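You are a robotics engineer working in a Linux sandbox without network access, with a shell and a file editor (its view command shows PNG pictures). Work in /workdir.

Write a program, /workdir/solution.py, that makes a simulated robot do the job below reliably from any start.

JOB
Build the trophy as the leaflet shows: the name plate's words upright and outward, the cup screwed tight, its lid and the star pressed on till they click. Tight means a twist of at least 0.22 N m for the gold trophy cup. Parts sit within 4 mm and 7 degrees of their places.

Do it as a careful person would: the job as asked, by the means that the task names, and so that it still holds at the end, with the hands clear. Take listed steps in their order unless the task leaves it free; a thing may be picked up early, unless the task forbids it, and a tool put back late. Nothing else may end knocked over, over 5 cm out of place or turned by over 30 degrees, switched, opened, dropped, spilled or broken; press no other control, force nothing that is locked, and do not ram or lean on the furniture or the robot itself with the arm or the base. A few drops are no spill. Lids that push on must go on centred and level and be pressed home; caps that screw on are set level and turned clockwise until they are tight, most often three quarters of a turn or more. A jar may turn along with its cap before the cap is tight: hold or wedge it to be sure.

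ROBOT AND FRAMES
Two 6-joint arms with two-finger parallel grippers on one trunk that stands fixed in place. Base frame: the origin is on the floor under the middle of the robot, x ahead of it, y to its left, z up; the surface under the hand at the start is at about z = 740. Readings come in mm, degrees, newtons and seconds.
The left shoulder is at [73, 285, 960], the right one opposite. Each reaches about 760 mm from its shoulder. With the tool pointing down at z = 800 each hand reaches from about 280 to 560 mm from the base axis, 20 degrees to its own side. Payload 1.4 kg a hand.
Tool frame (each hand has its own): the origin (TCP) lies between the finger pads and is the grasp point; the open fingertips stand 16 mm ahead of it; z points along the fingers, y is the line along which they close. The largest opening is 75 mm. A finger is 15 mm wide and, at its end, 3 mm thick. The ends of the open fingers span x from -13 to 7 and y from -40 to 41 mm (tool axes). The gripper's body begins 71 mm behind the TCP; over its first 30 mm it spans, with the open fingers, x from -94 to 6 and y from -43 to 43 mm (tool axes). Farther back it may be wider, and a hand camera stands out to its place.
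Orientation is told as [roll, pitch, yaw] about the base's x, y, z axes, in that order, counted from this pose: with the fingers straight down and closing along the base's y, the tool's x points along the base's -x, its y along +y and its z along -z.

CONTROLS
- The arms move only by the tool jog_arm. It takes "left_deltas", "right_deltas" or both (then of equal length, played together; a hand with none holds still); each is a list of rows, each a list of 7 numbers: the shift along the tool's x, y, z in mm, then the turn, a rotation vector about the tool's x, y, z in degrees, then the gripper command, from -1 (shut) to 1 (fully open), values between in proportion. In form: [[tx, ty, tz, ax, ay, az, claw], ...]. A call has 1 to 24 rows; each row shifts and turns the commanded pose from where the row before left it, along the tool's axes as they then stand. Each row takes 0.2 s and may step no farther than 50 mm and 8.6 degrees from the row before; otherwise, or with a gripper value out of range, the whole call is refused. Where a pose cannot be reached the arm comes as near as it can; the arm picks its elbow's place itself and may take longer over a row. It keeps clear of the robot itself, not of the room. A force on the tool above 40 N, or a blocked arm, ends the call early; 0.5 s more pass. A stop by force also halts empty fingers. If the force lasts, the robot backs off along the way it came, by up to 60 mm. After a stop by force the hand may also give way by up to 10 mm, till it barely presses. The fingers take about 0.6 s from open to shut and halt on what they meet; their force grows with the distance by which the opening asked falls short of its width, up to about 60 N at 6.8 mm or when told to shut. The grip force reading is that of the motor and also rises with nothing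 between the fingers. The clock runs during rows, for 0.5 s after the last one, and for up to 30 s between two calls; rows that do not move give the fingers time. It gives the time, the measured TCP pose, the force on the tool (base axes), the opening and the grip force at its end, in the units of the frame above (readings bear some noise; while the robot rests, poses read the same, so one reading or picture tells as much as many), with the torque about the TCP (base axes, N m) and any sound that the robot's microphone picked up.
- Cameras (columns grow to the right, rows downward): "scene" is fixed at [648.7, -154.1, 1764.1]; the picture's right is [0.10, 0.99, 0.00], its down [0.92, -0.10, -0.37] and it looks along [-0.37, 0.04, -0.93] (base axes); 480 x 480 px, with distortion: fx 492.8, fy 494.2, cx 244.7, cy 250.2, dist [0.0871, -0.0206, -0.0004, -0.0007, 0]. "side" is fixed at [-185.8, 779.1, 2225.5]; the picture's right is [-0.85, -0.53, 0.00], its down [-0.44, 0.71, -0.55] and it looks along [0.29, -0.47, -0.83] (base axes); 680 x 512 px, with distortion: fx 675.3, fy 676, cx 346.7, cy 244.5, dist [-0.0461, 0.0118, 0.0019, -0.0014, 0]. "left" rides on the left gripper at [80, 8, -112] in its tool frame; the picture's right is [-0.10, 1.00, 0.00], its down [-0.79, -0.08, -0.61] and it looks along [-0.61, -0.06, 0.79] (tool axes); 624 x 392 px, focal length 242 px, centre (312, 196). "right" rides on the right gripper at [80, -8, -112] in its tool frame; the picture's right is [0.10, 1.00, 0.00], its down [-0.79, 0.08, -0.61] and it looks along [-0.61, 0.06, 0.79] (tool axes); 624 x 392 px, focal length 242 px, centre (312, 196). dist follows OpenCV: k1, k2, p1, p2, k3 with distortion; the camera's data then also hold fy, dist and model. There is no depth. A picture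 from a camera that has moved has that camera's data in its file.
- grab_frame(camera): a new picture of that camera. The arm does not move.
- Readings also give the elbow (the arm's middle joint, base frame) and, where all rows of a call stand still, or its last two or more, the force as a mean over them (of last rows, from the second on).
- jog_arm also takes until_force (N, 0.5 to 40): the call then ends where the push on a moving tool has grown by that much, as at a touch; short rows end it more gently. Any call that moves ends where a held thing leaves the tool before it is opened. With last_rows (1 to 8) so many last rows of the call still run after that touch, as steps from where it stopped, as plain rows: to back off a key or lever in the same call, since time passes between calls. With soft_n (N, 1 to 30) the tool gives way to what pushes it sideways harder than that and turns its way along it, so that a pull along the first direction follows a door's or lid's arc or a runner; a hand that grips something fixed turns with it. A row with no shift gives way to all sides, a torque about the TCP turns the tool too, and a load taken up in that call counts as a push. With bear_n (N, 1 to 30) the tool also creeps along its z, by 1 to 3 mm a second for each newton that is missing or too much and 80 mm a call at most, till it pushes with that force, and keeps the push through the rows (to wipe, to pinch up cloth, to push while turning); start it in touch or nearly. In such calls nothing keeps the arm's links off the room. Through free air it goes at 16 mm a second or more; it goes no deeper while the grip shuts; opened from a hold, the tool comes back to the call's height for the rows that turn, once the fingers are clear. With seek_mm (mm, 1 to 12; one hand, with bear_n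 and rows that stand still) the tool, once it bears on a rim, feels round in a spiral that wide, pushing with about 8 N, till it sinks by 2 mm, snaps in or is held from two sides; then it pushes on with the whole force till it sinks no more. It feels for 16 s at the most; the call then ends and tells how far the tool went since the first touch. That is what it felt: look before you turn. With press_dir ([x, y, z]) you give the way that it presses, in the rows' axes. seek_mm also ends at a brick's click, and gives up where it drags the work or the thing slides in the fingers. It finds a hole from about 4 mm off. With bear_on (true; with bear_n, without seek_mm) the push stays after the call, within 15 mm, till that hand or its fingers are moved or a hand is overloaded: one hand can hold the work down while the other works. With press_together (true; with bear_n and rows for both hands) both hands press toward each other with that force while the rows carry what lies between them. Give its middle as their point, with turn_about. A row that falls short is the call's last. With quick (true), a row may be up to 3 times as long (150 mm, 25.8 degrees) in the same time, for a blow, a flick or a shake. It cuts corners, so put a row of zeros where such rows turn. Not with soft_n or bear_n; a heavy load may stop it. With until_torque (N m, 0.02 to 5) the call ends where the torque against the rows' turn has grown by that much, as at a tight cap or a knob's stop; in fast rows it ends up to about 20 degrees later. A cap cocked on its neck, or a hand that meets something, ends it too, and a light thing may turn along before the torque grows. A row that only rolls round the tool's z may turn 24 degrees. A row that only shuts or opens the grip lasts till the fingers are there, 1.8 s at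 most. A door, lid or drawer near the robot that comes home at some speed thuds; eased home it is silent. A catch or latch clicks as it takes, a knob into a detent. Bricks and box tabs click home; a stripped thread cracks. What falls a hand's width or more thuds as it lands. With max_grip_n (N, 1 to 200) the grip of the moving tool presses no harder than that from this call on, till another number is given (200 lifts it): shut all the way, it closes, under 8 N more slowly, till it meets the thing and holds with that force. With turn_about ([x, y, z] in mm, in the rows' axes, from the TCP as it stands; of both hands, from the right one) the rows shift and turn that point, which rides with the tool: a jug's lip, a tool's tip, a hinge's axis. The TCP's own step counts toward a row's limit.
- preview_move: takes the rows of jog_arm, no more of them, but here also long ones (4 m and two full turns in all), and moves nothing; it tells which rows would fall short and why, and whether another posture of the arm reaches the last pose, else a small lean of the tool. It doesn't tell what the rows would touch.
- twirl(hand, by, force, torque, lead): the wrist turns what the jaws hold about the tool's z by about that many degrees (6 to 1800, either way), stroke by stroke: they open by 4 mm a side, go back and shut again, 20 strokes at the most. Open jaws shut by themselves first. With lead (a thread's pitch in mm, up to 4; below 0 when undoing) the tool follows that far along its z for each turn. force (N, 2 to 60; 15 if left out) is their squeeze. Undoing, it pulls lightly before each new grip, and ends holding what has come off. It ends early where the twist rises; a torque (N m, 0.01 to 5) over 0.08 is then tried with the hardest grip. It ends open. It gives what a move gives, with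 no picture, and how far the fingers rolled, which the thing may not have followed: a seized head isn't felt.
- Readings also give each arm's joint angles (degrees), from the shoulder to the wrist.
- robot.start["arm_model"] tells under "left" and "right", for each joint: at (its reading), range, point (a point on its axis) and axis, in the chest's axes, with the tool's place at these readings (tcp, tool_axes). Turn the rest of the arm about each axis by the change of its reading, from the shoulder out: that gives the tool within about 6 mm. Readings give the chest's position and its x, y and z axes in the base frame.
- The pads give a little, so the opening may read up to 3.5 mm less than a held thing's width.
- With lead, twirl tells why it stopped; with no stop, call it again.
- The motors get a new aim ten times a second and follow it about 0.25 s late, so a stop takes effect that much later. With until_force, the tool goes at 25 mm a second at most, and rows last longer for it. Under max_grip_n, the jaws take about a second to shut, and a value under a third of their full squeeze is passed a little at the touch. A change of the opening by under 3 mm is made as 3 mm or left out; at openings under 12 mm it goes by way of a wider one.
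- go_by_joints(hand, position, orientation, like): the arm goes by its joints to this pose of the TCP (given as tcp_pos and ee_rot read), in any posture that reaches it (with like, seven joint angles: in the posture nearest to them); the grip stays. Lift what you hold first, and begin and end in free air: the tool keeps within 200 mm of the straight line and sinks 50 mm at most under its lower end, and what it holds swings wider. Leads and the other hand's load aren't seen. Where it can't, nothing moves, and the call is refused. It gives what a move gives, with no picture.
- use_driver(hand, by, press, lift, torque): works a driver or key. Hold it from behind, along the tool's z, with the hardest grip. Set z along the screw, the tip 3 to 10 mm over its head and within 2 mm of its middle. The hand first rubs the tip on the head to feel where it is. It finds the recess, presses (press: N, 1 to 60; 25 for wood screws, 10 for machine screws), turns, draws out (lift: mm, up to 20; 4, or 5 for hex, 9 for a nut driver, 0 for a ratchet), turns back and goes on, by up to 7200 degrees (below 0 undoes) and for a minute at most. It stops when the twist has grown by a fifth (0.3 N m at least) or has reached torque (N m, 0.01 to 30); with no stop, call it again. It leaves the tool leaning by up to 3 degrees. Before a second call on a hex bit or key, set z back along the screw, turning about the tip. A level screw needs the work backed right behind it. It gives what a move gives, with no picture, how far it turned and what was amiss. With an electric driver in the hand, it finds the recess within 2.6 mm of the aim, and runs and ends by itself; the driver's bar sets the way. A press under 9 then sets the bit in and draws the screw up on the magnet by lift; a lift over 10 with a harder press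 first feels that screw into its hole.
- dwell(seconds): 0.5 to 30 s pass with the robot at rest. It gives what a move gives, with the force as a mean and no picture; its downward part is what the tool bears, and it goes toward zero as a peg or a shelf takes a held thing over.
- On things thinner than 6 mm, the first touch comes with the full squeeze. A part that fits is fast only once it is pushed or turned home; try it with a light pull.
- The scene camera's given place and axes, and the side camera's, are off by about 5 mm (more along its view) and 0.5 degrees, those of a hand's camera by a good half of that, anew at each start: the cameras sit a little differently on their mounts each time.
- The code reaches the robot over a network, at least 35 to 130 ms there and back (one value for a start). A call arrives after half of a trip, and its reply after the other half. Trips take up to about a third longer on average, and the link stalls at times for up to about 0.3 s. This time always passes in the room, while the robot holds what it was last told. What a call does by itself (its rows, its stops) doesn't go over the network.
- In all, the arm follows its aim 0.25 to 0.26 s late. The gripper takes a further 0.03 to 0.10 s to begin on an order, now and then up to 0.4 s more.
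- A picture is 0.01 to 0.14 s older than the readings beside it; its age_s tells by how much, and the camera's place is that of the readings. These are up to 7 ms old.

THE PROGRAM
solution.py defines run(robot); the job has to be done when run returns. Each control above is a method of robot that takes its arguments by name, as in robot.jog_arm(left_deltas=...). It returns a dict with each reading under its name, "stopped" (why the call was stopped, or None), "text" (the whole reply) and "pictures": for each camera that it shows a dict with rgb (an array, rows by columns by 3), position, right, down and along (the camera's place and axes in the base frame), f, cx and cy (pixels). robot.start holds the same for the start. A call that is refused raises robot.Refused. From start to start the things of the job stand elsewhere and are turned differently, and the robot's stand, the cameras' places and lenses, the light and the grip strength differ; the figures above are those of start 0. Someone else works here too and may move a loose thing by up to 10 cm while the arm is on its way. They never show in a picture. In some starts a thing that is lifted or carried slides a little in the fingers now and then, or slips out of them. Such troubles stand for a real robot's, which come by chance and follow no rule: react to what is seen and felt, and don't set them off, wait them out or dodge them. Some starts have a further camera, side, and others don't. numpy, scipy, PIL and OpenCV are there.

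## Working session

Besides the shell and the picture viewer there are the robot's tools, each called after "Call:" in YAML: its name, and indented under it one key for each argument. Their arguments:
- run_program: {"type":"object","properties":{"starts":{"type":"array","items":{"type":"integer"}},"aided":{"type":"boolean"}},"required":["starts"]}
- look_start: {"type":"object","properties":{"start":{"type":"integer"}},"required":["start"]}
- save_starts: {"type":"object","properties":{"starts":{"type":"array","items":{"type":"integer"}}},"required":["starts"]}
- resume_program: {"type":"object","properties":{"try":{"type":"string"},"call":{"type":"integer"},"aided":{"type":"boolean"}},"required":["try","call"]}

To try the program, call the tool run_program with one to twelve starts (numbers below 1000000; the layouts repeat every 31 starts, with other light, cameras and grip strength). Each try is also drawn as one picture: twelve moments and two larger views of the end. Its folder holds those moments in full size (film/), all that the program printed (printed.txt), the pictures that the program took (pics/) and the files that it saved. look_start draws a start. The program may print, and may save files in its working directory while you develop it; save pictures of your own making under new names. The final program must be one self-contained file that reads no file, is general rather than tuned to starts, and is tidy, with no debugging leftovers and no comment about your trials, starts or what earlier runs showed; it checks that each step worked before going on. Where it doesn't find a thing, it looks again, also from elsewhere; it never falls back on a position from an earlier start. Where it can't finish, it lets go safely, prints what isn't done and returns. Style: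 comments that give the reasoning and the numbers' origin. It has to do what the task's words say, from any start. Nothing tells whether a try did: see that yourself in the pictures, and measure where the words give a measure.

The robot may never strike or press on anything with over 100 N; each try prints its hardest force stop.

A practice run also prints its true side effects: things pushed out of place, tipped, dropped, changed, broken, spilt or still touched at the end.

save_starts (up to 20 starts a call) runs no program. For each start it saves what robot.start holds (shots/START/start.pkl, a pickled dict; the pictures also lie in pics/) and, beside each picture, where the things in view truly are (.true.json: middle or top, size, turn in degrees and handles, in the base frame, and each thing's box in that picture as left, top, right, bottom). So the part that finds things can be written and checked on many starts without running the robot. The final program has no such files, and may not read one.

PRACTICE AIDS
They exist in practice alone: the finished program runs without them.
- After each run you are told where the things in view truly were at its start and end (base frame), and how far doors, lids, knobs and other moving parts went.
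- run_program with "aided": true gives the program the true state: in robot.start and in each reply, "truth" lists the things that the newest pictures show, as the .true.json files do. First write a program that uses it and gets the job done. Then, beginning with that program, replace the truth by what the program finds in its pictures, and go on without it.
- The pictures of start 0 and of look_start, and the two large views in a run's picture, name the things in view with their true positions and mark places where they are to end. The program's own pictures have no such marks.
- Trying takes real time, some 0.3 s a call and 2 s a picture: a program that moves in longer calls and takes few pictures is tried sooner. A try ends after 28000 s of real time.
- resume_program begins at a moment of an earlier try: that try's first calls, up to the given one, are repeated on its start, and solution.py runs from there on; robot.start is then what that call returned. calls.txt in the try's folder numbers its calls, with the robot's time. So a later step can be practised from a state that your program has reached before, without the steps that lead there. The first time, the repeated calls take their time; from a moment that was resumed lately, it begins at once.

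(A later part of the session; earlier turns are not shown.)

```bash
cd /workdir; cat src/h_bench.py
```

```text
# ---------------------------------------------------------------------------------------------
# The bench: what is known of the things on it, and how to look at them.
# ---------------------------------------------------------------------------------------------

# Each part's pose in the finished trophy, from the leaflet and the parts' heights.
SEATS = {'plate': shift(0, -46.6, 5), 'drum': shift(0, 0, 30), 'dish': shift(0, 0, 48), 'column': shift(0, 0, 52),
         'top': shift(0, 0, 116), 'stem': shift(0, 0, 132), 'cup': shift(0, 0, 160), 'lid': shift(0, 0, 212),
         'star': shift(0, 0, 234)}

# Viewpoints for measuring an arm: bearing from the line to the parts, radius, height, tilt, swing, roll.
# They stay above the rod (z = 909) and bring every joint into play.
SURVEY = [(0, 250, 1000, 0, 0, 0), (22, 360, 965, 5, 0, -10), (28, 300, 970, 0, 0, -60), (15, 340, 980, 15, -30, -25),
          (0, 420, 965, 22, 0, 0), (-15, 340, 980, 15, 30, 25), (-25, 330, 970, 0, 0, 60), (-20, 370, 965, 5, 0, 10),
          (-8, 400, 965, 12, -15, 80), (8, 400, 965, 12, 15, -80), (0, 330, 1060, 20, 0, 0)]
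# Viewpoints for finding things again: a few first, then more.
OVERVIEWS = [[(0, 300, 980, 5, 0, 0), (20, 380, 965, 15, 0, 0), (-20, 380, 965, 15, 0, 0)],
             [(45, 280, 980, 0, 0, 0), (25, 300, 970, 0, 0, -70), (0, 200, 1000, -10, 0, 0), (-25, 300, 970, 0, 0, 70),
              (-45, 280, 980, 0, 0, 0), (0, 460, 965, 30, 0, 0)]]


class Bench:
    def __init__(self, robot):
        self.link = Link(robot)
        self.arms = [Arm(self.link, 'left'), Arm(self.link, 'right')]
        self.arms[0].other, self.arms[1].other = self.arms[::-1]
        self.room = Room()
        self.lost_at = 400 * X                  # where a thing last left the fingers unbidden
        self.poses, self.built = {}, {}         # poses of the loose things, and of the parts on the base in its frame
        self.clicked = set()                    # the parts that were heard to click home
        self.misses = []                        # the tool's poses at grips that have failed

    def model(self, name):
        if name == 'base':
            return sum((MODELS[part].moved(seat) for part, seat in self.built.items()), MODELS['base'])
        return MODELS[name]

    def top(self, name):
        return carry(self.poses[name], self.model(name).points)[:, 2].max()

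    def lies(self, name):
        return name in self.poses and self.poses[name][2, 2] < 0.9

    def raised(self, name):
        """Whether a thing is off the table: the plate in its slot, or a part that has fallen onto another thing."""
        return name in self.poses and carry(self.poses[name], MODELS[name].points)[:, 2].min() > TABLE + 3

    def neighbours(self, point, but):
        """The things that may hide something near that point."""
        return sum((self.model(name).moved(T) for name, T in self.poses.items()
                    if name not in but and norm(place(T) - point) < 170), Model())

    def note(self, name, pose):
        """Records where a thing now stands (None: nowhere), for finding it and for keeping clear of it."""
        posts = self.room.posts
        for key in (name, 'rod') if name == 'base' else (name,):
            self.poses.pop(key, None)
            posts.pop(key, None)
        if pose is None:
            return
        self.poses[name] = pose
        if name == 'base':
            stack = max([0] + [seat[2, 3] + MODELS[part].points[:, 2].max() for part, seat in self.built.items()])
            posts[name] = [(*carry(pose, [x, y, 0])[:2], 34, TABLE + 41) for x in (-22, 22) for y in (-25, 22)]
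            posts['rod'] = [(*pose[:2, 3], 10, TABLE + ROD_TIP), (*pose[:2, 3], 29, TABLE + stack)]
        elif name in ('stand', 'plate') and not self.lies(name):
            length, radius = (58, 24) if name == 'stand' else (24, 10)
            posts[name] = [(*carry(pose, MODELS[name].middle + x * X)[:2], radius, self.top(name))
                           for x in np.linspace(-length, length, 5)]
        else:
            middle = carry(pose, MODELS[name].middle)[:2]
            radius = norm(carry(pose, MODELS[name].points)[:, :2] - middle, axis=1).max()
            posts[name] = [(*middle, radius, self.top(name))]

    def load(self, arm):
        """Some points on the held thing, in the tool frame."""
        if arm.held:
            points = self.model(arm.held).points
            return carry(arm.hold, points[::len(points) // 60 + 1])

    def travel(self, arm, goal):
        q = arm.rig.joints(goal)
        if leeway(q) < 0:
            raise Trouble(f'the {arm.name} arm cannot reach that far')
        arm.swing(self.room.route(arm, q, self.load(arm)), 22 if arm.held else 36)

    def park(self, arm):
        """Takes an arm high and to its own side, out of the other's way."""
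        home = facing(arm.side, polar(arm.side, 22 * arm.side, 270, 1070), 25)
        if norm(place(arm.pose) - place(home)) > 25:
            self.travel(arm, home)

    def visit(self, arm, goal):
        """Goes to a viewpoint and yields its picture, unless there is no way."""
        try:
            self.travel(arm, goal)
        except Trouble as trouble:
            print(f'A viewpoint is left out: {trouble}.')
        else:
            yield self.observe(arm)

    def tour(self, arm, target, viewpoints):
        """Pictures of the table round the target from the viewpoints, raised where they aren't free."""
        for bearing, radius, z, tilt, swing, roll in viewpoints:
            for higher in range(0, 150, 25):
                point = polar(arm.side, heading(target - shoulder(arm.side)) + bearing, radius - higher / 2, z + higher)
                goal = facing(arm.side, point, tilt + higher / 10) @ turn(X, -swing) @ turn(Z, -roll)
                q = arm.rig.joints(goal)
                if leeway(q) > 2 and self.room.clearance(arm, q, arm.opening, self.load(arm)) > 20:
                    yield from self.visit(arm, goal)
                    break

    def circle_round(self, arm, point):
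        """Pictures of a point from up to four sides, past what stands over it."""
        eyes = np.vstack([circle(radius, z, 24) for radius in (140, 190) for z in (260, 310)])
        wrists = (turn(Y, -np.array([0, 15, 30]))[:, None] @ DOWN @ turn(Z, np.arange(-90, 91, 30))).reshape(-1, 4, 4)
        toward = heading(point - shoulder(arm.side))
        tools = shift(point) @ turn(Z, toward) @ shift(eyes)[:, None] @ wrists @ shift(-place(arm.rig.mount))
        x, y, z = np.moveaxis(place(inverse(tools @ arm.rig.mount) @ shift(point)), -1, 0)
        q = arm.rig.joints(tools)
        # The fingers cover the lower half of the picture.
        able = (abs(x / z) < 0.8) & (abs(y / z + 0.28) < 0.2) & (leeway(q) > 3)
        able &= self.room.clearance(arm, q, arm.opening, self.load(arm)) > 25
        for bearing in (90, 180, 270, 0):
            off = abs(wrap(heading(eyes.T) - bearing))[:, None]
            cost = np.where(able & (off < 45), off / 30 + abs(q[..., 5]) / 60 + abs(x / z) + z / 100, np.inf)
            if cost.min() < np.inf:
                yield from self.visit(arm, tools[np.unravel_index(cost.argmin(), cost.shape)])

    def survey(self):
        """Finds the kit, and measures both arms against it."""
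        for arm in self.arms:
            arm.resync()
            arm.open(75)
        # Until the things are known, nothing may sweep lower than the rod's tip.
        self.room.posts['unknown'] = [(450, 0, 600, TABLE + ROD_TIP)]
        for arm in self.arms:
            self.park(arm)
        scene = View(self.link.robot.grab_frame(camera='scene')['pictures']['scene'])
        marks = scene.on_level(small_blobs(scene), TABLE + 12)
        marks = marks[(marks[:, 0] > 180) & (norm(marks[:, :2], axis=1) < 850)]
        if len(marks) < 3:
            raise Trouble('the parts are not in view')
        surveys = {}
        for arm in self.arms:
            views = surveys[arm.rig] = list(self.tour(arm, np.median(marks, 0), SURVEY))
            self.park(arm)
            arm.table_hue = np.median([view.table_hue for view in views], 0)
            arm.rig.measure_mount(views[::2])
            for view in views:
                arm.covered(view)
            align_roughly(arm.rig, views, marks)
        views = [view.posed(rig.camera(view.reading)) for rig in surveys for view in surveys[rig]]
        poses = identify({name: sum((sightings(view, name, MODELS[name]) for view in views), []) for name in KIT})
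        calibrate(surveys, poses)
        del self.room.posts['unknown']
        self.enter(poses)
        self.room.chart([scene] + [view.posed(rig.camera(view.reading)) for rig in surveys for view in surveys[rig]])
        if len(poses) < len(KIT):
            self.take_stock()

    def enter(self, poses):
        for name, pose in poses.items():
            if name == 'rack':
                self.note('plate', pose @ PLATE_IN_STAND)
            self.note('stand' if name == 'rack' else name, pose)

    def lookouts(self, doubtful):
        """Tours that may show the things in the list, which shrinks meanwhile: (arm, target, viewpoints)."""
        for viewpoints, rank in ((OVERVIEWS[0], 0), (OVERVIEWS[0], 1), (OVERVIEWS[1], 0), (OVERVIEWS[1], 1)):
            done = []
            for name in list(doubtful):
                target = place(self.poses[name]) if name in self.poses else self.lost_at
                arm = sorted(self.arms, key=lambda arm: norm(target - shoulder(arm.side)) + 400 * bool(arm.held))[rank]
                bearing = heading(target - shoulder(arm.side))
                covered = any(other is arm and abs(bearing - earlier) < 25 for other, earlier in done)
                if name in doubtful and not covered:
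                    done.append((arm, bearing))
                    yield arm, target, viewpoints

    def take_stock(self):
        """Looks round, from more and more places, till every loose thing is accounted for."""
        settled = [*self.built, *(arm.held for arm in self.arms)]
        doubtful = [name for name in ('base', *SEATS, 'stand') if name not in settled]
        seen, views = {}, []
        # A thing that has been moved may be anywhere within 100 mm of where it was.
        self.room.posts['unknown'] = [(x, y, radius + 100, top) for name in (*doubtful, 'rod')
                                      for x, y, radius, top in self.room.posts.get(name, ())]
        try:
            for arm, target, viewpoints in self.lookouts(doubtful):
                self.park(arm.other)
                for view in self.tour(arm, target, viewpoints):
                    views.append(view)
                    doubtful[:] = [name for name in doubtful if not self.confirm(view, name)]
                    if not doubtful:
                        return
                racked = {'stand', 'plate'} <= set(doubtful) and ('plate' in self.poses) == ('stand' in self.poses)
                racked &= not self.lies('plate')
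                sought = [name for name in doubtful if not (racked and name in ('stand', 'plate'))] + ['rack'] * racked
                found = self.search(views, sought, [name for name in self.poses if name not in doubtful], seen)
                print('    stock', doubtful, {n: place(self.poses.get(n, np.eye(4))) for n in found})  #DBG
                found += ['stand', 'plate'] * ('rack' in found)
                doubtful[:] = [name for name in doubtful if name not in found]
        finally:
            del self.room.posts['unknown']
        if set(doubtful) - {'stand'}:
            self.misses.clear()
            raise Trouble(f'not to be found: {", ".join(doubtful)}')

    def search(self, views, sought, sure, seen):
        """Notes the sought things that the pictures show besides the sure ones, and returns their names.

        seen keeps each thing's sightings in each picture from one search to the next.
        """
        for view, name in itertools.product(views, sure):
            covered = view.paint(self.model(name).moved(self.poses[name]), np.zeros_like(view.labels)) > 0
            # A part may have come down on the stand, so there only the wood is left out of account.
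            view.labels[covered & ((view.labels == GOLD) | (name != 'stand'))] = UNSEEN
        for name, view in itertools.product(sought, views):
            if (name, view) not in seen:
                # What seems to lie well off the table is a picture in the leaflet.
                seen[name, view] = [(score, T) for score, T in sightings(view, name, self.model(name), fallen=True)
                                    if self.room.lookup(self.room.table, carry(T, MODELS[name].middle)) > -25]
        found = identify({name: sum((seen[name, view] for view in views), []) for name in sought},
                         [carry(self.poses[name], MODELS[name].middle)[:2] for name in sure if name != 'stand'])
        self.enter(found)
        for name in set(found) & set(SEATS):
            self.note(name, self.true_rest(views, name))
        return list(found)

    def true_rest(self, views, name):
        """A part that was found close to another thing may lie on it or lean on it, or be back in its slot."""
        model, flat = MODELS[name], self.poses[name]
        if self.room.gap(carry(flat, model.points), (name, 'unknown')).min() > 10:
            return flat
        others = self.neighbours(place(flat), (name,))

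        def borne_out(T):
            fits = [view.fit(model, T, (3, 3, 1.5, 0.15, 0.15, 3), 6, others) for view in views]
            return sum(merit(view, model, fit) ** 2 for view, fit in zip(views, fits))

        free, poses = fit_together(views, model, flat, others), [flat]
        if carry(free, model.middle)[2] > carry(flat, model.middle)[2] + 4:
            poses.append(free)
        if name == 'plate' and 'stand' in self.poses:
            poses.append(self.poses['stand'] @ PLATE_IN_STAND)
        print('    rests', [(carry(T, model.middle), round(angle(T[2, :3], flat[2, :3])), round(borne_out(T), 2)) for T in poses])  #DBG
        # The rest on the table is the likeliest, unless it would reach well in under another thing.
        buried = others.hides(carry(flat, 0.75 * model.points + 0.25 * model.middle), place(flat) + 1e4 * Z).any()
        pose = max(poses, key=lambda T: borne_out(T) * (1 if T is not flat else 0.7 if buried else 1.2))
        if name == 'plate' and pose[2, 2] < 0.9:
            # Either long edge may count as the upper one, by whose ends it is taken: the freer one does.
            pose = max(pose, pose @ about(model.middle, turn(Y, 180)),
                       key=lambda T: self.room.gap(carry(T, [[-38, 0, 33], [38, 0, 33]]), (name, 'unknown')).min())
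        return pose

    def confirm(self, view, name):
        """Whether a picture shows a thing where it was noted or, if it is astray, on its seat in the trophy."""
        if name in self.poses:
            return self.sight(view, name) is not None
        due = next(part for part in SEATS if part not in self.built)
        if name != due or 'base' not in self.poses or not self.seated(view, name, self.seat(name)):
            return False
        pose = self.poses['base'] @ self.seat(name)
        if name in self.clicked or name not in ('lid', 'star'):
            self.build(name, self.seat(name))
        # These two have to be taken again to be pressed home. If the fingers met nothing there, the picture errs.
        elif all(norm(place(miss) - place(pose)) > 45 for miss in self.misses):
            self.note(name, pose)
        return name in self.built or name in self.poses

    @staticmethod
    def seat(name):
        """Where a part comes to rest when it is put on; the cup then stands on its thread."""
        return shift(THREAD * (name == 'cup') * Z) @ SEATS[name]

    def build(self, name, seat):
        self.built[name] = seat
        self.note(name, None)
        self.note('base', self.poses['base'])

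    def seated(self, view, name, seat):
        """Whether a picture shows the part on that seat, within the 4 mm that are allowed."""
        model, whole = MODELS[name], copy.copy(view)
        whole.cover = view.cover + model.moved(self.poses['base'] @ seat)
        base = self.sight(whole, 'base')
        base = self.poses['base'] if base is None else base
        trophy = self.model('base')
        fit = view.fit(model, base @ seat, (0.7, 0.7, 4, 0.5, 0.5, 0.5), 6, trophy.moved(base))
        # Edges that the trophy has without the part prove nothing: the lid's rim looks like the cup's.
        anyway = [carry(T, view.contour(trophy, T, view.cover)[:, :3]) for T in (base, self.by_head(view, base, 0))]
        weights = fit.weights * (cdist(fit.pixels, view.pixels(np.vstack(anyway))).min(1, initial=99) > 3)
        support = weights @ fit.agreement / (weights.sum() + 8)
        print('    seated', name, round(fit.support, 2), round(support, 2), round(weights.sum()), round(merit(view, model, fit), 2), place(inverse(base @ seat) @ fit.pose))  #DBG
        height = place(inverse(base @ seat) @ fit.pose)[2]
        # A part that was heard to click needs less proof.
        return support > (0.35 if name in self.clicked else 0.5) and merit(view, model, fit) > 0.2 and -3 < height < 5

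    def observe(self, arm):
        """Takes a picture, and measures in it how the held thing sits in the fingers."""
        view = arm.look()
        if arm.held:
            fit = self.fit_held(arm, view.posed(arm.rig.mount))
            print('    hold', arm.held, round(fit.support, 2), place(fit.pose) - place(arm.hold), rotvec(fit.pose @ inverse(arm.hold)), arm.opening)  #DBG
            if fit.support > (0.25 if arm.held == 'base' else 0.4):
                arm.hold = fit.pose
            else:
                arm.unsure = True
            held = self.model(arm.held).moved(view.pose @ inverse(arm.rig.mount) @ arm.hold)
            view.cover += held
            view.paint(held, view.labels, colour=UNSEEN)
        return view

    def fit_held(self, arm, view):
        """The jaws centre a thing, but it may slide down the pads and swivel between them."""
        model, pads = self.model(arm.held), arm.grip.pads
        turns = {'base': (0.2, 0.4, 0.2), 'plate': (0.2, 0.4, 0.2), 'star': (3, 2, 3)}.get(arm.held, (0.2, 2, 0.2))
        fit = view.fit(model, arm.hold, (2, 1.5, 1.5, *turns), 8, pivot=pads)
        if arm.held == 'base' or fit.support > 0.6:
            return fit
        # An outline looks much the same at another tilt, so a sudden swivel is only believed if all else fails.
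        swivels = (0,) if fit.support > 0.45 and arm.held != 'star' else (0, 10, -10, 20, -20, 32, -32, 45, -45)
        down = -arm.pose[2, :3] * [1, 0, 1]
        spread = (2, 1.5, 1.5, turns[0], 5 if len(swivels) > 1 else turns[1], turns[2])
        guesses = [shift(slide * down) @ about(carry(arm.hold, pads), turn(Y, degrees)) @ arm.hold
                   for slide in (0, 8, 16, 24) for degrees in swivels]
        other = max((view.fit(model, guess, spread, 8, pivot=pads) for guess in guesses),
                    key=lambda other: merit(view, model, other) - norm(rotvec(other.pose @ inverse(arm.hold))) / 1000)
        change = other.pose @ inverse(fit.pose)
        print('    other', round(fit.support, 2), round(other.support, 2), rotvec(change), carry(other.pose, pads) - carry(fit.pose, pads))  #DBG
        moved = abs(rotvec(change)[1]) > 6 or norm(carry(other.pose, pads) - carry(fit.pose, pads)) > 4
        return other if moved and other.support > fit.support + 0.05 else fit

    def read_plate(self, arm):
        """1 if the held plate shows its words upright, -1 if upside down, 0 if it shows its blank back."""
        view = self.observe(arm).posed(arm.rig.mount)
        z, x = np.mgrid[3:35.1:0.5, -26:26.1:0.5]
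        pixels = view.pixels(carry(arm.hold, np.dstack([x, 0 * x - 1, z])))
        face = cv2.remap(view.rgb.mean(2) + 5, pixels.astype(np.float32), None, cv2.INTER_LINEAR)
        # Ink is what is darker than its surroundings. The words darken the face by 6 to 14 percent, and as
        # their capitals stand over the small letters, their centre lies about 3 mm above the plate's.
        ink = np.maximum(0.94 - face / cv2.morphologyEx(face, cv2.MORPH_CLOSE, np.ones((15, 15))), 0)
        print('    words', ink.mean(), np.average(z - 19, weights=ink + 1e-9))  #DBG
        return np.sign((ink * (z - z.mean())).sum()) if ink.mean() > 0.03 else 0

    def sight(self, view, name):
        """The pose that a picture gives a thing near its noted place, or None if it isn't there."""
        model, guess, company = self.model(name), self.poses[name], (name,)
        if name == 'plate' and not self.lies(name):
            model, company = MODELS['rack'].moved(inverse(PLATE_IN_STAND)), ('plate', 'stand')
        others = self.neighbours(place(guess), company)
        spin = 0.02 if name in ROUND and abs(guess[2, 2]) > 0.99 else 8
        for reach in (12, 30):
            fit = view.fit(model, guess, (10, 10, 1.5, 0.15, 0.15, spin), reach, others)
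            print('    sight', name, round(fit.support, 2), round(merit(view, model, fit), 2), place(fit.pose) - place(guess), rotvec(fit.pose @ inverse(guess)))  #DBG
            if merit(view, model, fit) > 0.5 and norm(place(fit.pose) - place(guess)) < 22:
                turned = turn(Z, rotvec(fit.pose @ inverse(guess))[2]) @ guess
                self.note(name, at([*fit.pose[:2, 3], guess[2, 3]], turned))
                return fit.pose
        return None

    def read_heading(self, arm):
        """Finds afresh which way the trophy faces. Only its foot tells: the rest looks alike from all sides."""
        foot = MODELS['base'] + MODELS['plate'].moved(SEATS['plate'])
        stack = Model(*self.model('base').pieces[len(foot.pieces):])
        headings, evidence, base = np.arange(0, 360, 0.5), [], self.poses['base']
        self.park(arm.other)
        for view in self.circle_round(arm, place(base)):
            found = view.best_fit(stack, base, (10, 10, 1.5, 0.15, 0.15, 0.02), (10, 25))
            print('    stack', round(found.support, 2), place(found.pose) - place(base))  #DBG
            if found.support > 0.5:
                base = at([*found.pose[:2, 3], TABLE], base)
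                fits = [view.fit(foot, found.pose @ turn(Z, a), (2, 2, 1.5, 0.15, 0.15, 8), 0, stack.moved(found.pose))
                        for a in range(0, 360, 10)]
                # By chance, marble and shadows bear out about 0.3 of the edges.
                votes = [max(fit.weights @ (fit.agreement - 0.3), 0) *
                         np.exp(-(wrap(headings - heading(fit.pose[:3, 0])) / 4) ** 2) for fit in fits]
                evidence.append(np.max(votes, 0))
                print('    foot', [(round(float(headings[k])), round(evidence[-1][k])) for k in range(720) if evidence[-1][k] > max(1, evidence[-1][k - 1], evidence[-1][(k + 1) % 720])])  #DBG
        if not evidence:
            raise Trouble('the base is not where it was')
        self.note('base', shift(place(base)) @ turn(Z, headings[np.sum(evidence, 0).argmax()]))
        print('  heading', wrap(heading(self.poses['base'][:3, 0]))); tr(self, 'base')  #DBG

    def locate(self, arm, name):
        """A thing's pose, from a fresh picture."""
        view = self.observe(arm)
        if arm.unsure:
            raise Trouble(f'the {arm.held} is not in the fingers as it should be')
        pose = self.sight(view, name)
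        if pose is None:
            raise Trouble(f'the {name} is not where it was')
        return self.by_head(view, pose, 0.55) if name == 'base' else pose

    def by_head(self, view, base, least):
        """The base's pose by the cup and lid on it, if their fit has at least that support.

        A camera that is a degree askew sees foot and rim 4 mm out of line, and the rim is what counts.
        """
        if 'cup' not in self.built:
            return base
        head = sum((MODELS[part].moved(self.built[part]) for part in ('cup', 'lid') if part in self.built), Model())
        fit = view.best_fit(head, base, (3, 3, 1, 0.15, 0.15, 0.02), (0, 9))
        print('    head', round(fit.support, 2), place(fit.pose) - place(base))  #DBG
        return fit.pose if fit.support > least else base
```

```bash
cd /workdir; cat src/f_arm.py src/g_room.py
```

```text
# ---------------------------------------------------------------------------------------------
# Moving one arm. Its joints are soft and stick, so moves are worked out joint by joint.
# ---------------------------------------------------------------------------------------------

class Trouble(Exception):
    """A step did not go as it should."""


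class Link:
    """The robot and its newest readings."""

    def __init__(self, robot):
        self.robot, self.reply = robot, robot.start

    def call(self, control, **arguments):
        self.reply = getattr(self.robot, control)(**arguments)
        return self.reply


class Arm:
    # Measured per joint: the angle by which it stops short of its aim, the play of its gear
    # to either side, and its stiffness in N m per degree.
    DRAG = np.array([0.24, 0.4, 0.48, 0.5, 0.46, 0.39])
    DRAG_PER_MM = np.array([0, 0.001, 0, 0, 0, 0])      # the shoulder's grows with the reach
    PLAY = np.array([0.13, 0.02, 0, 0, 0.09, 0.05])
    STIFFNESS = np.array([1.4, 1.4, 1.4, 0.175, 0.175, 0.175])
    SCATTER = np.array([0.12, 0.2, 0.2, 0.17, 0.14, 0.14])     # degrees by which its stop varies

    def __init__(self, link, name):
        self.link, self.name, self.side = link, name, 1 if name == 'left' else -1
        self.rig, self.table_hue = Rig(self.side), None
        self.held, self.hold = None, None       # the thing in the fingers and its pose in the tool frame
        self.grip, self.first_hold = None, None     # how it was gripped, and its pose then
        self.unsure = False                     # whether its present pose is in doubt
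        self.claw, self.heard = 1.0, ''
        self.width = 0.0                        # the opening at which the jaws last came to a halt
        self.push = np.zeros(3)                 # force that the tool is to exert, in N
        self.bias, self.play = np.array([0, 0, 1.0, 0, 0, 0]), np.zeros(6)
        self.command = self.motors

    def read(self, key):
        return np.array(self.link.reply[f'{self.name}_{key}'], float)

    @property
    def motors(self):
        rotation = Rotation.from_euler('xyz', self.read('ee_rot'), degrees=True).as_rotvec(degrees=True)
        return solve_joints(self.side, shift(self.read('tcp_pos')) @ twist(rotation) @ DOWN)

    @property
    def q(self):
        return self.motors + self.play

    @property
    def pose(self):
        return self.rig.tool(self.q)

    @property
    def opening(self):
        return float(self.read('opening'))

    @property
    def force(self):
        return np.array(self.link.reply.get(f'{self.name}_mean force', self.read('contact_force')), float)

    def resync(self):
        """Rows count from the commanded pose, which can't be read: this sets it to the present one."""
        self.command, self.push = self.motors, np.zeros(3)
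        try:
            self.link.call('go_by_joints', hand=self.name, position=self.read('tcp_pos').tolist(),
                           orientation=self.read('ee_rot').tolist(), like=self.read('joint angles').tolist())
        except self.link.robot.Refused:
            pass

    def rows(self, commands):
        """The jog rows that lead through these joint commands, within a row's 50 mm and 8.6 degrees."""
        rows = []
        for a, b in zip([self.command, *commands], commands):
            step = inverse(chain(self.side, a)[0]) @ chain(self.side, b)[0]
            count = int(max(norm(place(step)) / 42, norm(rotvec(step)) / 7.5)) + 1
            poses = chain(self.side, np.linspace(a, b, count + 1))[0]
            steps = inverse(poses[:-1]) @ poses[1:]
            rows += np.c_[place(steps), rotvec(steps), np.full(len(steps), self.claw)].tolist()
        return rows

    def send(self, commands, rest=1, **options):
        rows = self.rows(commands) + [[0, 0, 0, 0, 0, 0, self.claw]] * rest
        self.command = commands[-1] if len(commands) else self.command
        for first in range(0, len(rows), 24):
            before = self.motors
            reply = self.link.call('jog_arm', **{f'{self.name}_deltas': rows[first:first + 24]}, **options)
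            self.play = np.clip(self.play - (self.motors - before), -self.PLAY, self.PLAY)
            self.heard += str(reply.get('heard') or '')
            short = [key for key in reply if key.startswith(self.name) and 'out of reach' in key]
            if reply['stopped'] or short:
                self.resync()
                raise Trouble(f'the {self.name} arm stopped: {reply["stopped"] or short[0]}')

    def jacobian(self, q, point=(0, 0, 0)):
        """Shift of a point of the tool frame (mm) and turn of the tool (degrees) for a degree of each joint."""
        tool, places, axes = chain(self.side, q + self.rig.errors[:6])
        return np.c_[np.radians(np.cross(axes, carry(tool, point) - places)), axes].T

    def follow(self, path, free=True, rest=1):
        """Leads the joints through these angles, each aimed past its goal by its drag.

        In free air, part of what is left of the error goes into the tool's bias for the next moves.
        """
        start, last, motors = self.q, self.q, self.motors
        way, commands = np.zeros(6), []
        for q in path:
            moves = abs(q - last) > 0.1
            way, last = np.where(moves, np.sign(q - last), way), np.where(moves, q, last)
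            J = self.jacobian(q)
            aim = last + (self.DRAG + self.DRAG_PER_MM * np.degrees(norm(J[:2, 0])) + self.PLAY) * way
            # A force is made by aiming each joint off by its share of the torque, so the tool stays put.
            trim = np.degrees(J[:3].T) / 1000 @ self.push / self.STIFFNESS
            trim += np.linalg.solve(J.T @ J + 0.1 * np.eye(6), J.T @ self.bias)
            commands.append(np.where(way, aim, motors) + trim)
        self.send(commands, rest)
        if free:
            self.bias += 0.25 * J @ (np.clip(last - self.q, -0.8, 0.8) * (abs(self.q - start) > 0.2))

    def swing(self, corners, pace):
        """Goes through the joint angles in corners, starting and ending gently; pace in mm a row."""
        corners = np.vstack([self.q, corners])
        tools = chain(self.side, corners)[0]
        lengths = np.maximum(norm(np.diff(place(tools), axis=0), axis=1), 5 * abs(np.diff(corners, axis=0)).max(1))
        along = np.r_[0, np.cumsum(lengths + 1e-3)]
        stations = along[-1] * (1 - np.cos(np.linspace(0, np.pi, int(1.5 * along[-1] / pace) + 3)[1:])) / 2
        self.follow(np.array([np.interp(stations, along, column) for column in corners.T]).T)

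    def line(self, *goals, pace=15, free=True):
        """Moves the tool straight to a goal pose; of several, at once to the first and then on through the rest."""
        corners, poses = goals if len(goals) > 1 else [self.pose, *goals], []
        for a, b in zip(corners, corners[1:]):
            count = int(max(norm(place(b) - place(a)), 2 * norm(rotvec(b @ inverse(a)))) / pace) + 1
            poses += [between(a, b, k / count) for k in range(1, count + 1)]
        path = self.rig.joints(np.array([*goals[:-1][:1], *poses]))
        if leeway(path).min() < -1:
            raise Trouble(f'the {self.name} arm cannot reach that far')
        self.follow(path, free)

    def nudge(self, goal, point=None, pace=3, free=True, weights=(1, 1, 1, 0.6, 0.6, 0.3)):
        """A small move that brings a point of the tool frame where the goal pose puts it.

        Each joint that moves adds its scatter, so the set of joints is taken that promises the
        least error; weights count it in mm and degrees. Tells whether any move was worth making.
        """
        pose, point = self.pose, np.zeros(3) if point is None else point
        wanted = np.r_[carry(goal, point) - carry(pose, point), rotvec(goal @ inverse(pose))] * weights
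        J = self.jacobian(self.q, point) * np.array(weights)[:, None]
        # Elbow and wrist stop less surely as the arm straightens.
        scatter = self.SCATTER * (1 + np.array([0, 0, 1, 1, 0, 0]) * (max(80 - self.q[2], 0) / 30) ** 2)
        options = []
        for used in itertools.product((0, 1), repeat=6):
            step = np.linalg.lstsq(J * used, wanted, rcond=None)[0]
            if (abs(step) > 0.11).sum() == sum(used) and leeway(self.q + step) > min(0, leeway(self.q)) - 0.5:
                options.append((norm(J @ step - wanted) ** 2 + norm(J * used * scatter) ** 2, step))
        step = min(options, key=lambda option: option[0])[1]
        if abs(step).max() < 0.1:
            return False
        self.follow(np.linspace(self.q, self.q + step, int(norm(wanted[:3]) / pace) + 2)[1:], free)
        return True

    def settle(self, goal, point=None, tries=3, **options):
        """Gets as near to the goal pose as the joints' friction allows."""
        if norm(place(goal) - place(self.pose)) > 12 or norm(rotvec(goal @ inverse(self.pose))) > 4:
            self.line(goal)
        for _ in range(tries):
            if not self.nudge(goal, point, **options):
                break

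    def press(self, newtons):
        """Bears down with that force, where the tool is."""
        self.push = -newtons * Z
        self.follow([self.q], free=False, rest=3)

    def open(self, width):
        self.claw = float(np.clip(width / 37.5 - 1, -1, 1))
        self.held, self.hold, self.unsure = None, None, False
        self.send([], 2)

    def shut(self, newtons):
        # A joint that is still aimed past its goal would creep on at the jaws' jolt.
        self.follow([self.q], free=False, rest=0)
        self.claw = -1.0
        self.send([], 3, max_grip_n=newtons)
        self.width = self.opening
        return self.width

    def look(self):
        """A picture from the hand's camera, posed in the base frame, with the hand's own cover marked."""
        view = View(self.link.robot.grab_frame(camera=self.name)['pictures'][self.name], self.table_hue)
        view.reading, view.pose = self.q, self.rig.camera(self.q)
        return self.covered(view)

    def covered(self, view):
        view.cover = (fingers(self.opening, 1) + PALM).moved(view.pose @ inverse(self.rig.mount))
        view.paint(view.cover, view.labels, colour=UNSEEN)
        return view


# ---------------------------------------------------------------------------------------------
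# Free space, and ways through it.
# ---------------------------------------------------------------------------------------------

SHELF = np.array([158.0, 0, 865])                # the upper front edge of the robot's own shelf, from its pictures


def hand_spheres(side, opening):
    """Centres (tool frame) and radii of spheres that wrap the fingers, body, wrist and camera."""
    half = np.array(Finger(FINGER).corners)
    half = np.vstack([*half, *(half[:-1] + half[1:]) / 2]) + [0, opening / 2, 0]
    spheres = [(*p, 0) for p in np.vstack([half, half * [1, -1, 1]])]
    spheres += [(x, y, -80, 26) for x in (-72, -40, -10) for y in (-36, 0, 36)]
    spheres += [(-44, 0, -125, 36), (-44, 0, -165, 36), (80, 8 * side, -112, 24), (35, 0, -118, 14)]
    return np.array(spheres, float)


def cylinder_gap(points, x, y, radius, top):
    out, up = np.hypot(points[..., 0] - x, points[..., 1] - y) - radius, points[..., 2] - top
    return np.hypot(np.maximum(out, 0), np.maximum(up, 0)) + np.minimum(np.maximum(out, up), 0)


def facing(side, point, tilt, yaw=0.0):
    """A tool pose at the point: leaning away from the arm by tilt, then turned about the vertical."""
    return shift(point) @ turn(Z, heading(point - shoulder(side)) + yaw) @ turn(Y, -np.asarray(tilt)) @ DOWN


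def polar(side, bearing, radius, z):
    return carry(turn(Z, bearing), radius * X) + shoulder(side) * [1, 1, 0] + z * Z


class Room:
    """Where the table lies, and what stands on or behind it."""

    CELL, CORNER, CELLS = 10.0, np.array([0.0, -900.0]), (110, 180)     # a grid over the arms' reach

    def __init__(self):
        self.posts = {}                         # name -> [(x, y, radius, top)]
        self.centres = np.moveaxis(np.indices(self.CELLS), 0, -1) * self.CELL + self.CORNER
        self.walls = self.boards = np.full(self.CELLS, 999.0)
        self.table = np.zeros(self.CELLS)

    def lookup(self, grid, points):
        cells = np.clip((points[..., :2] - self.CORNER) / self.CELL + 0.5, 0, np.array(self.CELLS) - 1).astype(int)
        return grid[cells[..., 0], cells[..., 1]]

    def chart(self, views):
        """Table top is what shows green in at least two pictures; what rises behind it is in the way."""
        points, votes = np.dstack([self.centres, np.full(self.CELLS, TABLE)]), np.zeros(self.CELLS)
        for view in views:
            uv = view.pixels(points)
            green = cv2.erode((view.labels == GREEN).astype(np.uint8), np.ones((3, 3)))
            votes += cv2.remap(green, uv.astype(np.float32), None, cv2.INTER_NEAREST) * view.shows(uv)
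        for x, y, radius, _ in itertools.chain(*self.posts.values()):
            votes[norm(self.centres - [x, y], axis=2) < radius + 15] = 2
        disc = cv2.getStructuringElement(cv2.MORPH_ELLIPSE, (13, 13))       # fills in what the parts hide
        table = cv2.morphologyEx((votes >= 2).astype(np.uint8), cv2.MORPH_OPEN, np.ones((3, 3)))
        patches = cv2.connectedComponents(cv2.morphologyEx(table, cv2.MORPH_CLOSE, disc))[1]
        table = (patches == np.bincount(patches[patches > 0]).argmax()).astype(np.uint8)
        # Walls may stand anywhere round the table but between it and the robot. What hides a piece of
        # table within its outline is a lower board, such as the leaflet.
        robot = ((np.array([[0, -520], [0, 520]]) - self.CORNER) / self.CELL).astype(np.int32)[:, None, ::-1]
        within, free = (cv2.fillConvexPoly(np.zeros_like(table), cv2.convexHull(points), 1)
                        for points in (cv2.findNonZero(table), np.vstack([cv2.findNonZero(table), robot])))
        behind = (table == 0) & np.any([self.lookup(cv2.erode(table, np.ones((5, 5))), u * self.centres)
                                        for u in np.linspace(0.2, 1, 30)], axis=0)
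        within = cv2.erode(within, np.ones((5, 5))) > 0

        def distance(blocked):
            inner, outer = (cv2.distanceTransform(m.astype(np.uint8), cv2.DIST_L2, 5) for m in (blocked, ~blocked))
            return self.CELL * np.minimum(outer - inner, 99)

        self.walls = distance(behind & ~within | (free == 0))
        self.boards = distance(behind & within)
        self.table = distance(table == 0)

    def gap(self, points, skip=()):
        """Distance of points from the walls, the leaflet and all things but those in skip."""
        height = points[..., 2] - TABLE
        # The leaflet stands on the table, 265 mm high, and leans back by a third of that.
        gap = np.minimum(self.lookup(self.walls, points),
                         np.maximum(self.lookup(self.boards, points) + 0.3 * height, height - 275))
        for name, posts in self.posts.items():
            for post in posts if name not in skip else ():
                gap = np.minimum(gap, cylinder_gap(points, *post))
        return gap

    def body(self, arm, q, opening, load=None):
        """Spheres (centres for each posture, radii) of an arm with its hand and load."""
        spheres = hand_spheres(arm.side, opening)
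        if load is not None:
            spheres = np.vstack([spheres, np.c_[load, np.zeros(len(load))]])
        tool, places, axes = chain(arm.side, q + arm.rig.errors[:6])
        hand = spheres[:, :3] @ np.swapaxes(tool[..., :3, :3], -1, -2) + place(tool)[..., None, :]
        # By the fixed cameras' pictures, a motor stands 100 mm out along the fifth axis, and a bracket 65 mm
        # round the fourth joint. The last eight spheres are the two long links, which end in that joint.
        motor = places[..., 4, :] + 65 * arm.side * axes[..., 4, :]
        links = [places[..., k, :] * (1 - u) + places[..., k + 1, :] * u for k in (1, 2) for u in (0.25, 0.5, 0.75, 1)]
        centres = np.concatenate([hand, np.stack([motor, *links], -2)], -2) + arm.rig.errors[6:9]
        return centres, np.r_[spheres[:, 3], 38, [45] * 7, 65]

    def clearance(self, arm, q, opening, load=None, skip=(), floor=True):
        """The least gap round the arm for each posture in q. Without floor, fingers and load may touch the table."""
        q = np.nan_to_num(q)
        centres, radii = self.body(arm, q, opening, load)
        gap = np.minimum(self.gap(centres, skip), np.where(floor | (radii > 0), centres[..., 2] - TABLE, 999))
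        gap[..., :-8] = np.minimum(gap, self.own_gap(arm, q, centres))[..., :-8]
        if 'other arm' not in skip:
            theirs, sizes = self.body(arm.other, arm.other.q, arm.other.opening)
            for centre, radius in [*zip(theirs[sizes > 0], sizes[sizes > 0]), (place(arm.other.pose), 10)]:
                gap = np.minimum(gap, norm(centres - centre, axis=-1) - radius - 25)
        return (gap - radii).min(-1)

    @staticmethod
    def own_gap(arm, q, centres):
        """Distance from the robot's shelf and shoulders, both truly and as its controller reckons it."""
        drawn = (chain(arm.side, q)[0] @ inverse(arm.rig.tool(q)))[..., None, :3, :]
        points = np.array([centres, (drawn[..., :3] @ centres[..., None])[..., 0] + drawn[..., 3]])
        return np.min([np.maximum(points[..., 0] - SHELF[0], points[..., 2] - SHELF[2]),
                       *(cylinder_gap(points, *shoulder(side)[:2], 60, 1000) for side in (1, -1))], axis=(0, 1))

    def route(self, arm, goal, load=None):
        """Joint-space corners of the shortest of some ways to the goal that keeps 25 mm clear."""
        start, side = arm.q, arm.side
        # Postures to go by, from just over the parts to over the finished trophy; the higher, the more the tool leans.
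        stations = [(radius, z, tilt)
                    for z, tilt in ((880, 0), (880, 30), (960, 10), (1020, 20), (1100, 35), (1180, 50))
                    for radius in (260, 340, 420, 500)]
        bends = arm.rig.joints(np.array([facing(side, polar(side, 0, r, z), tilt) for r, z, tilt in stations]))
        ways = [[goal]]
        for bend in bends[leeway(bends) > 3]:
            a, m, b = (np.r_[q[0], bend[1:4], q[4:]] for q in (start, (start + goal) / 2, goal))
            level = [np.r_[q[0], bend[1:]] for q in (start, goal)]
            ways += [[a, goal], [m, goal], [b, goal], [a, b, goal], [*level, goal]]
        # Beside something tall, the hand has to go straight up first or come straight down.
        lifts = arm.rig.joints(shift(np.outer([60, 120, 180], Z)) @ arm.rig.tool(np.array([start, goal]))[:, None])
        up, down = (q[leeway(q) > 3] for q in lifts)
        ways += [[*first, *way[:-1], *last[::-1], goal]
                 for way in ways for first, last in ((up, ()), ((), down), (up, down))]

        def length(way):
            return norm(np.diff([start, *way], axis=0) * [2, 1, 1, 0.6, 0.6, 0.3], axis=1).sum()

        def dense(way):
            corners = np.vstack([start, way])
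            return np.vstack([np.linspace(p, q, int(abs(q - p).max() / 2.5) + 2) for p, q in zip(corners, corners[1:])])

        best = (-np.inf, None)
        for way in sorted(ways, key=length):
            path = dense(way)
            gaps = self.clearance(arm, path, arm.opening, load)
            travelled = np.r_[0, np.cumsum(norm(np.diff(place(chain(side, path)[0]), axis=0), axis=1))]
            # Near its ends a way can't be asked to keep much clearer than the ends themselves.
            possible = np.minimum(gaps[0] + 0.15 * travelled, gaps[-1] + 0.15 * (travelled[-1] - travelled))
            needed = np.minimum(25, possible - 4)
            best = max(best, ((gaps - needed).min(), way), key=lambda option: option[0])
            if best[0] >= 0:
                break
        if best[0] < -15:
            raise Trouble(f'there is no clear way for the {arm.name} arm')
        return best[1]
```

```bash
cd /workdir; grep -B12 -A3 Mishap runs/080_start3114/dbg.txt | cut -c1-200 | head -90
```

```text
[204]     sight base 0.7 0.76 [-0.14 -1.14  2.52] [0.27 0.27 0.11]
[208]     dipped [-2.6  -6.25  0.21] [0.2 0.2 4.5]
[209]     wall [ 0.28  0.81 -0.57] [-0.2 -0.4 -0.8]
[210]     down [ 0.83 -0.   -8.12] [-0.3  1.2  3.7]
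[213]     sight base 0.75 0.68 [0.37 0.87 2.79] [0.11 0.13 0.04]
[213]     seated column 0.81 0.79 68 0.67 [0.72 0.41 0.78]
[213] -- column put on call 213 clock 369.5 cpu 55
[213]   bring top left 0.0 0 236
[216]     sight top 0.81 0.85 [-1.23 -1.53  4.54] [-0.04 -0.01 -0.  ]
[223]     shut top 46.1 [ 0.45 -0.74  2.3 ] [ 0.16 -0.14 -0.04]
[225]     hold top 0.82 [-0.58 -0.   -0.21] [ 0.05 -0.56  0.  ] 46.1
[226]    call 226 ['stopped in row 7 (left hand): the held thing left the tool; the commanded pose is now the measured one']
[227] Mishap: the left arm stopped: stopped in row 7 (left hand): the held thing left the tool; the commanded pose is now the measured one.
[227]  thread>bring>travel>swing>_traced>follow>send
[228]   truth base [287.0, 203.0, 824.0] y-16 t0 | plate [276.0, 161.0, 764.0] y-15 t0 | drum [287.0, 206.0, 779.0] y174 t0 | dish [288.0, 206.0, 794.0] y-116 t0 | column [289.0, 206.0, 827.0] y64 t0 
[228] -- mishap call 228 clock 388.8 cpu 55
--
[310] -- stem put on call 310 clock 500.6 cpu 60
[310]   move cup right 0.9 [260.   0. 740.] 59.99999999999999 2.9388610184995965e-20
[314]     sight cup 0.88 0.91 [ 0.03 -2.14  2.35] [-0.01  0.02  0.  ]
[321]     shut cup 54.1 [ 0.65 -0.62  0.42] [ 0.01 -0.14  0.24]
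[323]     hold cup 0.87 [ 0.78 -0.03 -0.72] [-0.1   0.52  0.  ] 54.1
[326]     hold cup 0.89 [-0.05  0.04 -0.01] [-0.04 -0.01  0.  ] 54.1
[332]     sight cup 0.88 0.91 [1.4  1.71 5.75] [ 0.03 -0.   -0.  ]
[332]   bring cup left 0.2 5 238
[336]     sight cup 0.88 0.91 [0.01 1.46 6.05] [-0.08 -0.01  0.  ]
[343]     shut cup 53.8 [-0.59 -0.11  1.19] [ 0.06 -0.    0.05]
[345]     hold cup 0.87 [ 0.36 -0.01 -0.14] [ 0.01  0.12 -0.  ] 53.8
[346]    call 346 ['stopped in row 10 (left hand): the held thing left the tool; the commanded pose is now the measured one']
[347] Mishap: the left arm stopped: stopped in row 10 (left hand): the held thing left the tool; the commanded pose is now the measured one.
[347]  place_cup>bring>travel>swing>_traced>follow>send
[348]   truth base [287.0, 203.0, 824.0] y-16 t0 | plate [275.0, 161.0, 764.0] y-15 t0 | drum [287.0, 206.0, 779.0] y174 t0 | dish [288.0, 206.0, 794.0] y-116 t0 | column [288.0, 206.0, 827.0] y64 t0 
[348] -- mishap call 348 clock 560.0 cpu 62
--
[370]     sight star 0.33 0.27 [ -3.27 -12.77  -0.28] [-0.   -0.   -1.35]
[370]     sight star 0.33 0.25 [ -3.89 -26.21  -0.52] [-0.    0.   -6.22]
[370]     rests [(array([321.12,  99.34, 762.52]), 0, np.float64(2.9))]
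[370]     stock ['cup', 'star'] {'cup': array([324.3 ,  71.95, 753.55]), 'star': array([390.38, 166.02, 747.9 ])}
[370]   pass 14.4 [435.53 159.62 882.3 ] [ 4.45 37.41 87.66 59.57 51.19 56.35] [ 46.83  29.58 121.23 -45.82  86.09  59.3 ]
[375]     sight cup 0.47 0.63 [-1.16  1.3   0.41] [-0.03 -0.   -0.49]
[382]     shut cup 53.8 [-0.57  0.94  2.35] [ 0.08  0.05 -0.08]
[384]     other 0.48 0.53 [ 0.   -0.04 -0.  ] [-6.54 -0.55 15.72]
[384]     hold cup 0.53 [-7.86 -0.85 14.09] [ 0.   -0.86 -0.01] 53.8
[384] -- fetched call 384 clock 624.0 cpu 70
[387]     other 0.42 0.56 [  0.03 -24.6   -0.05] [-8.32 -1.   14.33]
[387]     hold cup 0.56 [ 2.06 -0.6   2.21] [  0.01 -22.67  -0.03] 53.4
[388] Mishap: the right arm cannot reach that far.
[388]  place_cup>bring>hand_over>travel
[389]   truth base [287.0, 203.0, 824.0] y-16 t0 | plate [275.0, 161.0, 764.0] y-15 t0 | drum [287.0, 206.0, 779.0] y174 t0 | dish [288.0, 206.0, 794.0] y-116 t0 | column [288.0, 206.0, 827.0] y64 t0 
[389] -- mishap call 389 clock 635.7 cpu 72
--
[428]     held out 0.92 [ 0.55 -0.77  0.15] [-0.22 -0.41 -0.  ]
[435]     shut cup 54.4 [ 0.24  0.3  -0.46] [ 0.28 -0.16 -0.1 ]
[440]     hold cup 0.88 [ 0.15 -0.01 -0.27] [-0.07  0.13  0.  ] 54.4
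[440]   move cup right 0.8 [280.  20. 740.] -30.00000000000003 0.3167538934086985
[443]     hold cup 0.89 [-0.34  0.09  0.17] [-0.09 -0.22 -0.  ] 54.4
[449]     sight cup 0.89 0.92 [ 0.66 -0.08  5.8 ] [ 0.    0.01 -0.  ]
[449]   bring cup left 0.2 5 236
[453]     sight cup 0.89 0.91 [0.56 1.93 5.35] [-0.07 -0.02  0.  ]
[460]     shut cup 53.8 [-0.08 -0.11  1.84] [-0.11 -0.02 -0.23]
[462]     other 0.4 0.87 [ 0.03 -2.81 -0.  ] [-0.11  0.3   5.48]
[462]     hold cup 0.87 [ 4.27 -0.01 11.68] [ 0.   -0.13 -0.  ] 53.4
[463]    call 463 ['heard: thud', 'stopped in row 13 (left hand): the held thing left the tool; the commanded pose is now the measured one']
[464] Mishap: the left arm stopped: stopped in row 13 (left hand): the held thing left the tool; the commanded pose is now the measured one.
[464]  place_cup>bring>travel>swing>_traced>follow>send
[465]   truth base [287.0, 204.0, 824.0] y-16 t0 | plate [276.0, 162.0, 764.0] y-16 t0 | drum [287.0, 206.0, 779.0] y174 t0 | dish [288.0, 206.0, 794.0] y-116 t0 | column [288.0, 206.0, 827.0] y64 t0 
[465] -- mishap call 465 clock 766.4 cpu 79
--
[504]     sight base 0.28 0.42 [1.8  3.65 0.72] [ 0.   -0.   -0.41]
[504]     seated cup 0.17 0.18 79 0.0 [ 0.04 -0.13 -8.57]
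[506]     sight base 0.58 0.0 [1.01 2.39 0.17] [-0.03  0.04 -0.39]
[506]     sight base 0.58 0.0 [1.01 2.39 0.17] [-0.03  0.04 -0.39]
[506]     seated cup 0.19 0.1 19 0.0 [0.   0.12 7.31]
[508]     sight base 0.6 0.62 [0.56 5.1  1.06] [-0.03 -0.05  0.44]
[508]     seated cup 0.14 0.14 61 0.0 [-0.01 -0.02 -0.89]
[510]     sight base 0.67 0.66 [-1.96 -4.47 -0.27] [ 0.    0.01 -0.45]
[510]     seated cup 0.0 0.0 1 0.0 [ 0.  0. -0.]
[512]     sight base 0.77 0.75 [ 0.85 -0.38  3.07] [-0.01  0.24  0.  ]
[512]     seated cup 0.2 0.13 94 0.29 [ 1.    0.38 -6.04]
[512]     stock ['cup'] {}
[512] Mishap: not to be found: cup.
[512]  recover>take_stock
[513]   truth base [287.0, 204.0, 824.0] y-16 t0 | plate [276.0, 162.0, 764.0] y-16 t0 | drum [287.0, 206.0, 779.0] y174 t0 | dish [288.0, 206.0, 794.0] y-116 t0 | column [288.0, 206.0, 827.0] y64 t0 
[513] -- mishap call 513 clock 867.1 cpu 89
--
[549]     sight base 0.33 0.47 [0.34 2.74 0.9 ] [ 0.   -0.01  0.24]
[549]     seated cup 0.11 0.1 92 0.0 [ 0.31 -0.09  8.08]
[551]     sight base 0.6 0.0 [0.15 1.33 0.51] [-0.03  0.05 -0.01]
[551]     sight base 0.6 0.0 [0.15 1.33 0.51] [-0.03  0.05 -0.01]
[551]     seated cup 0.2 0.12 19 0.0 [0.05 0.12 7.66]
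```

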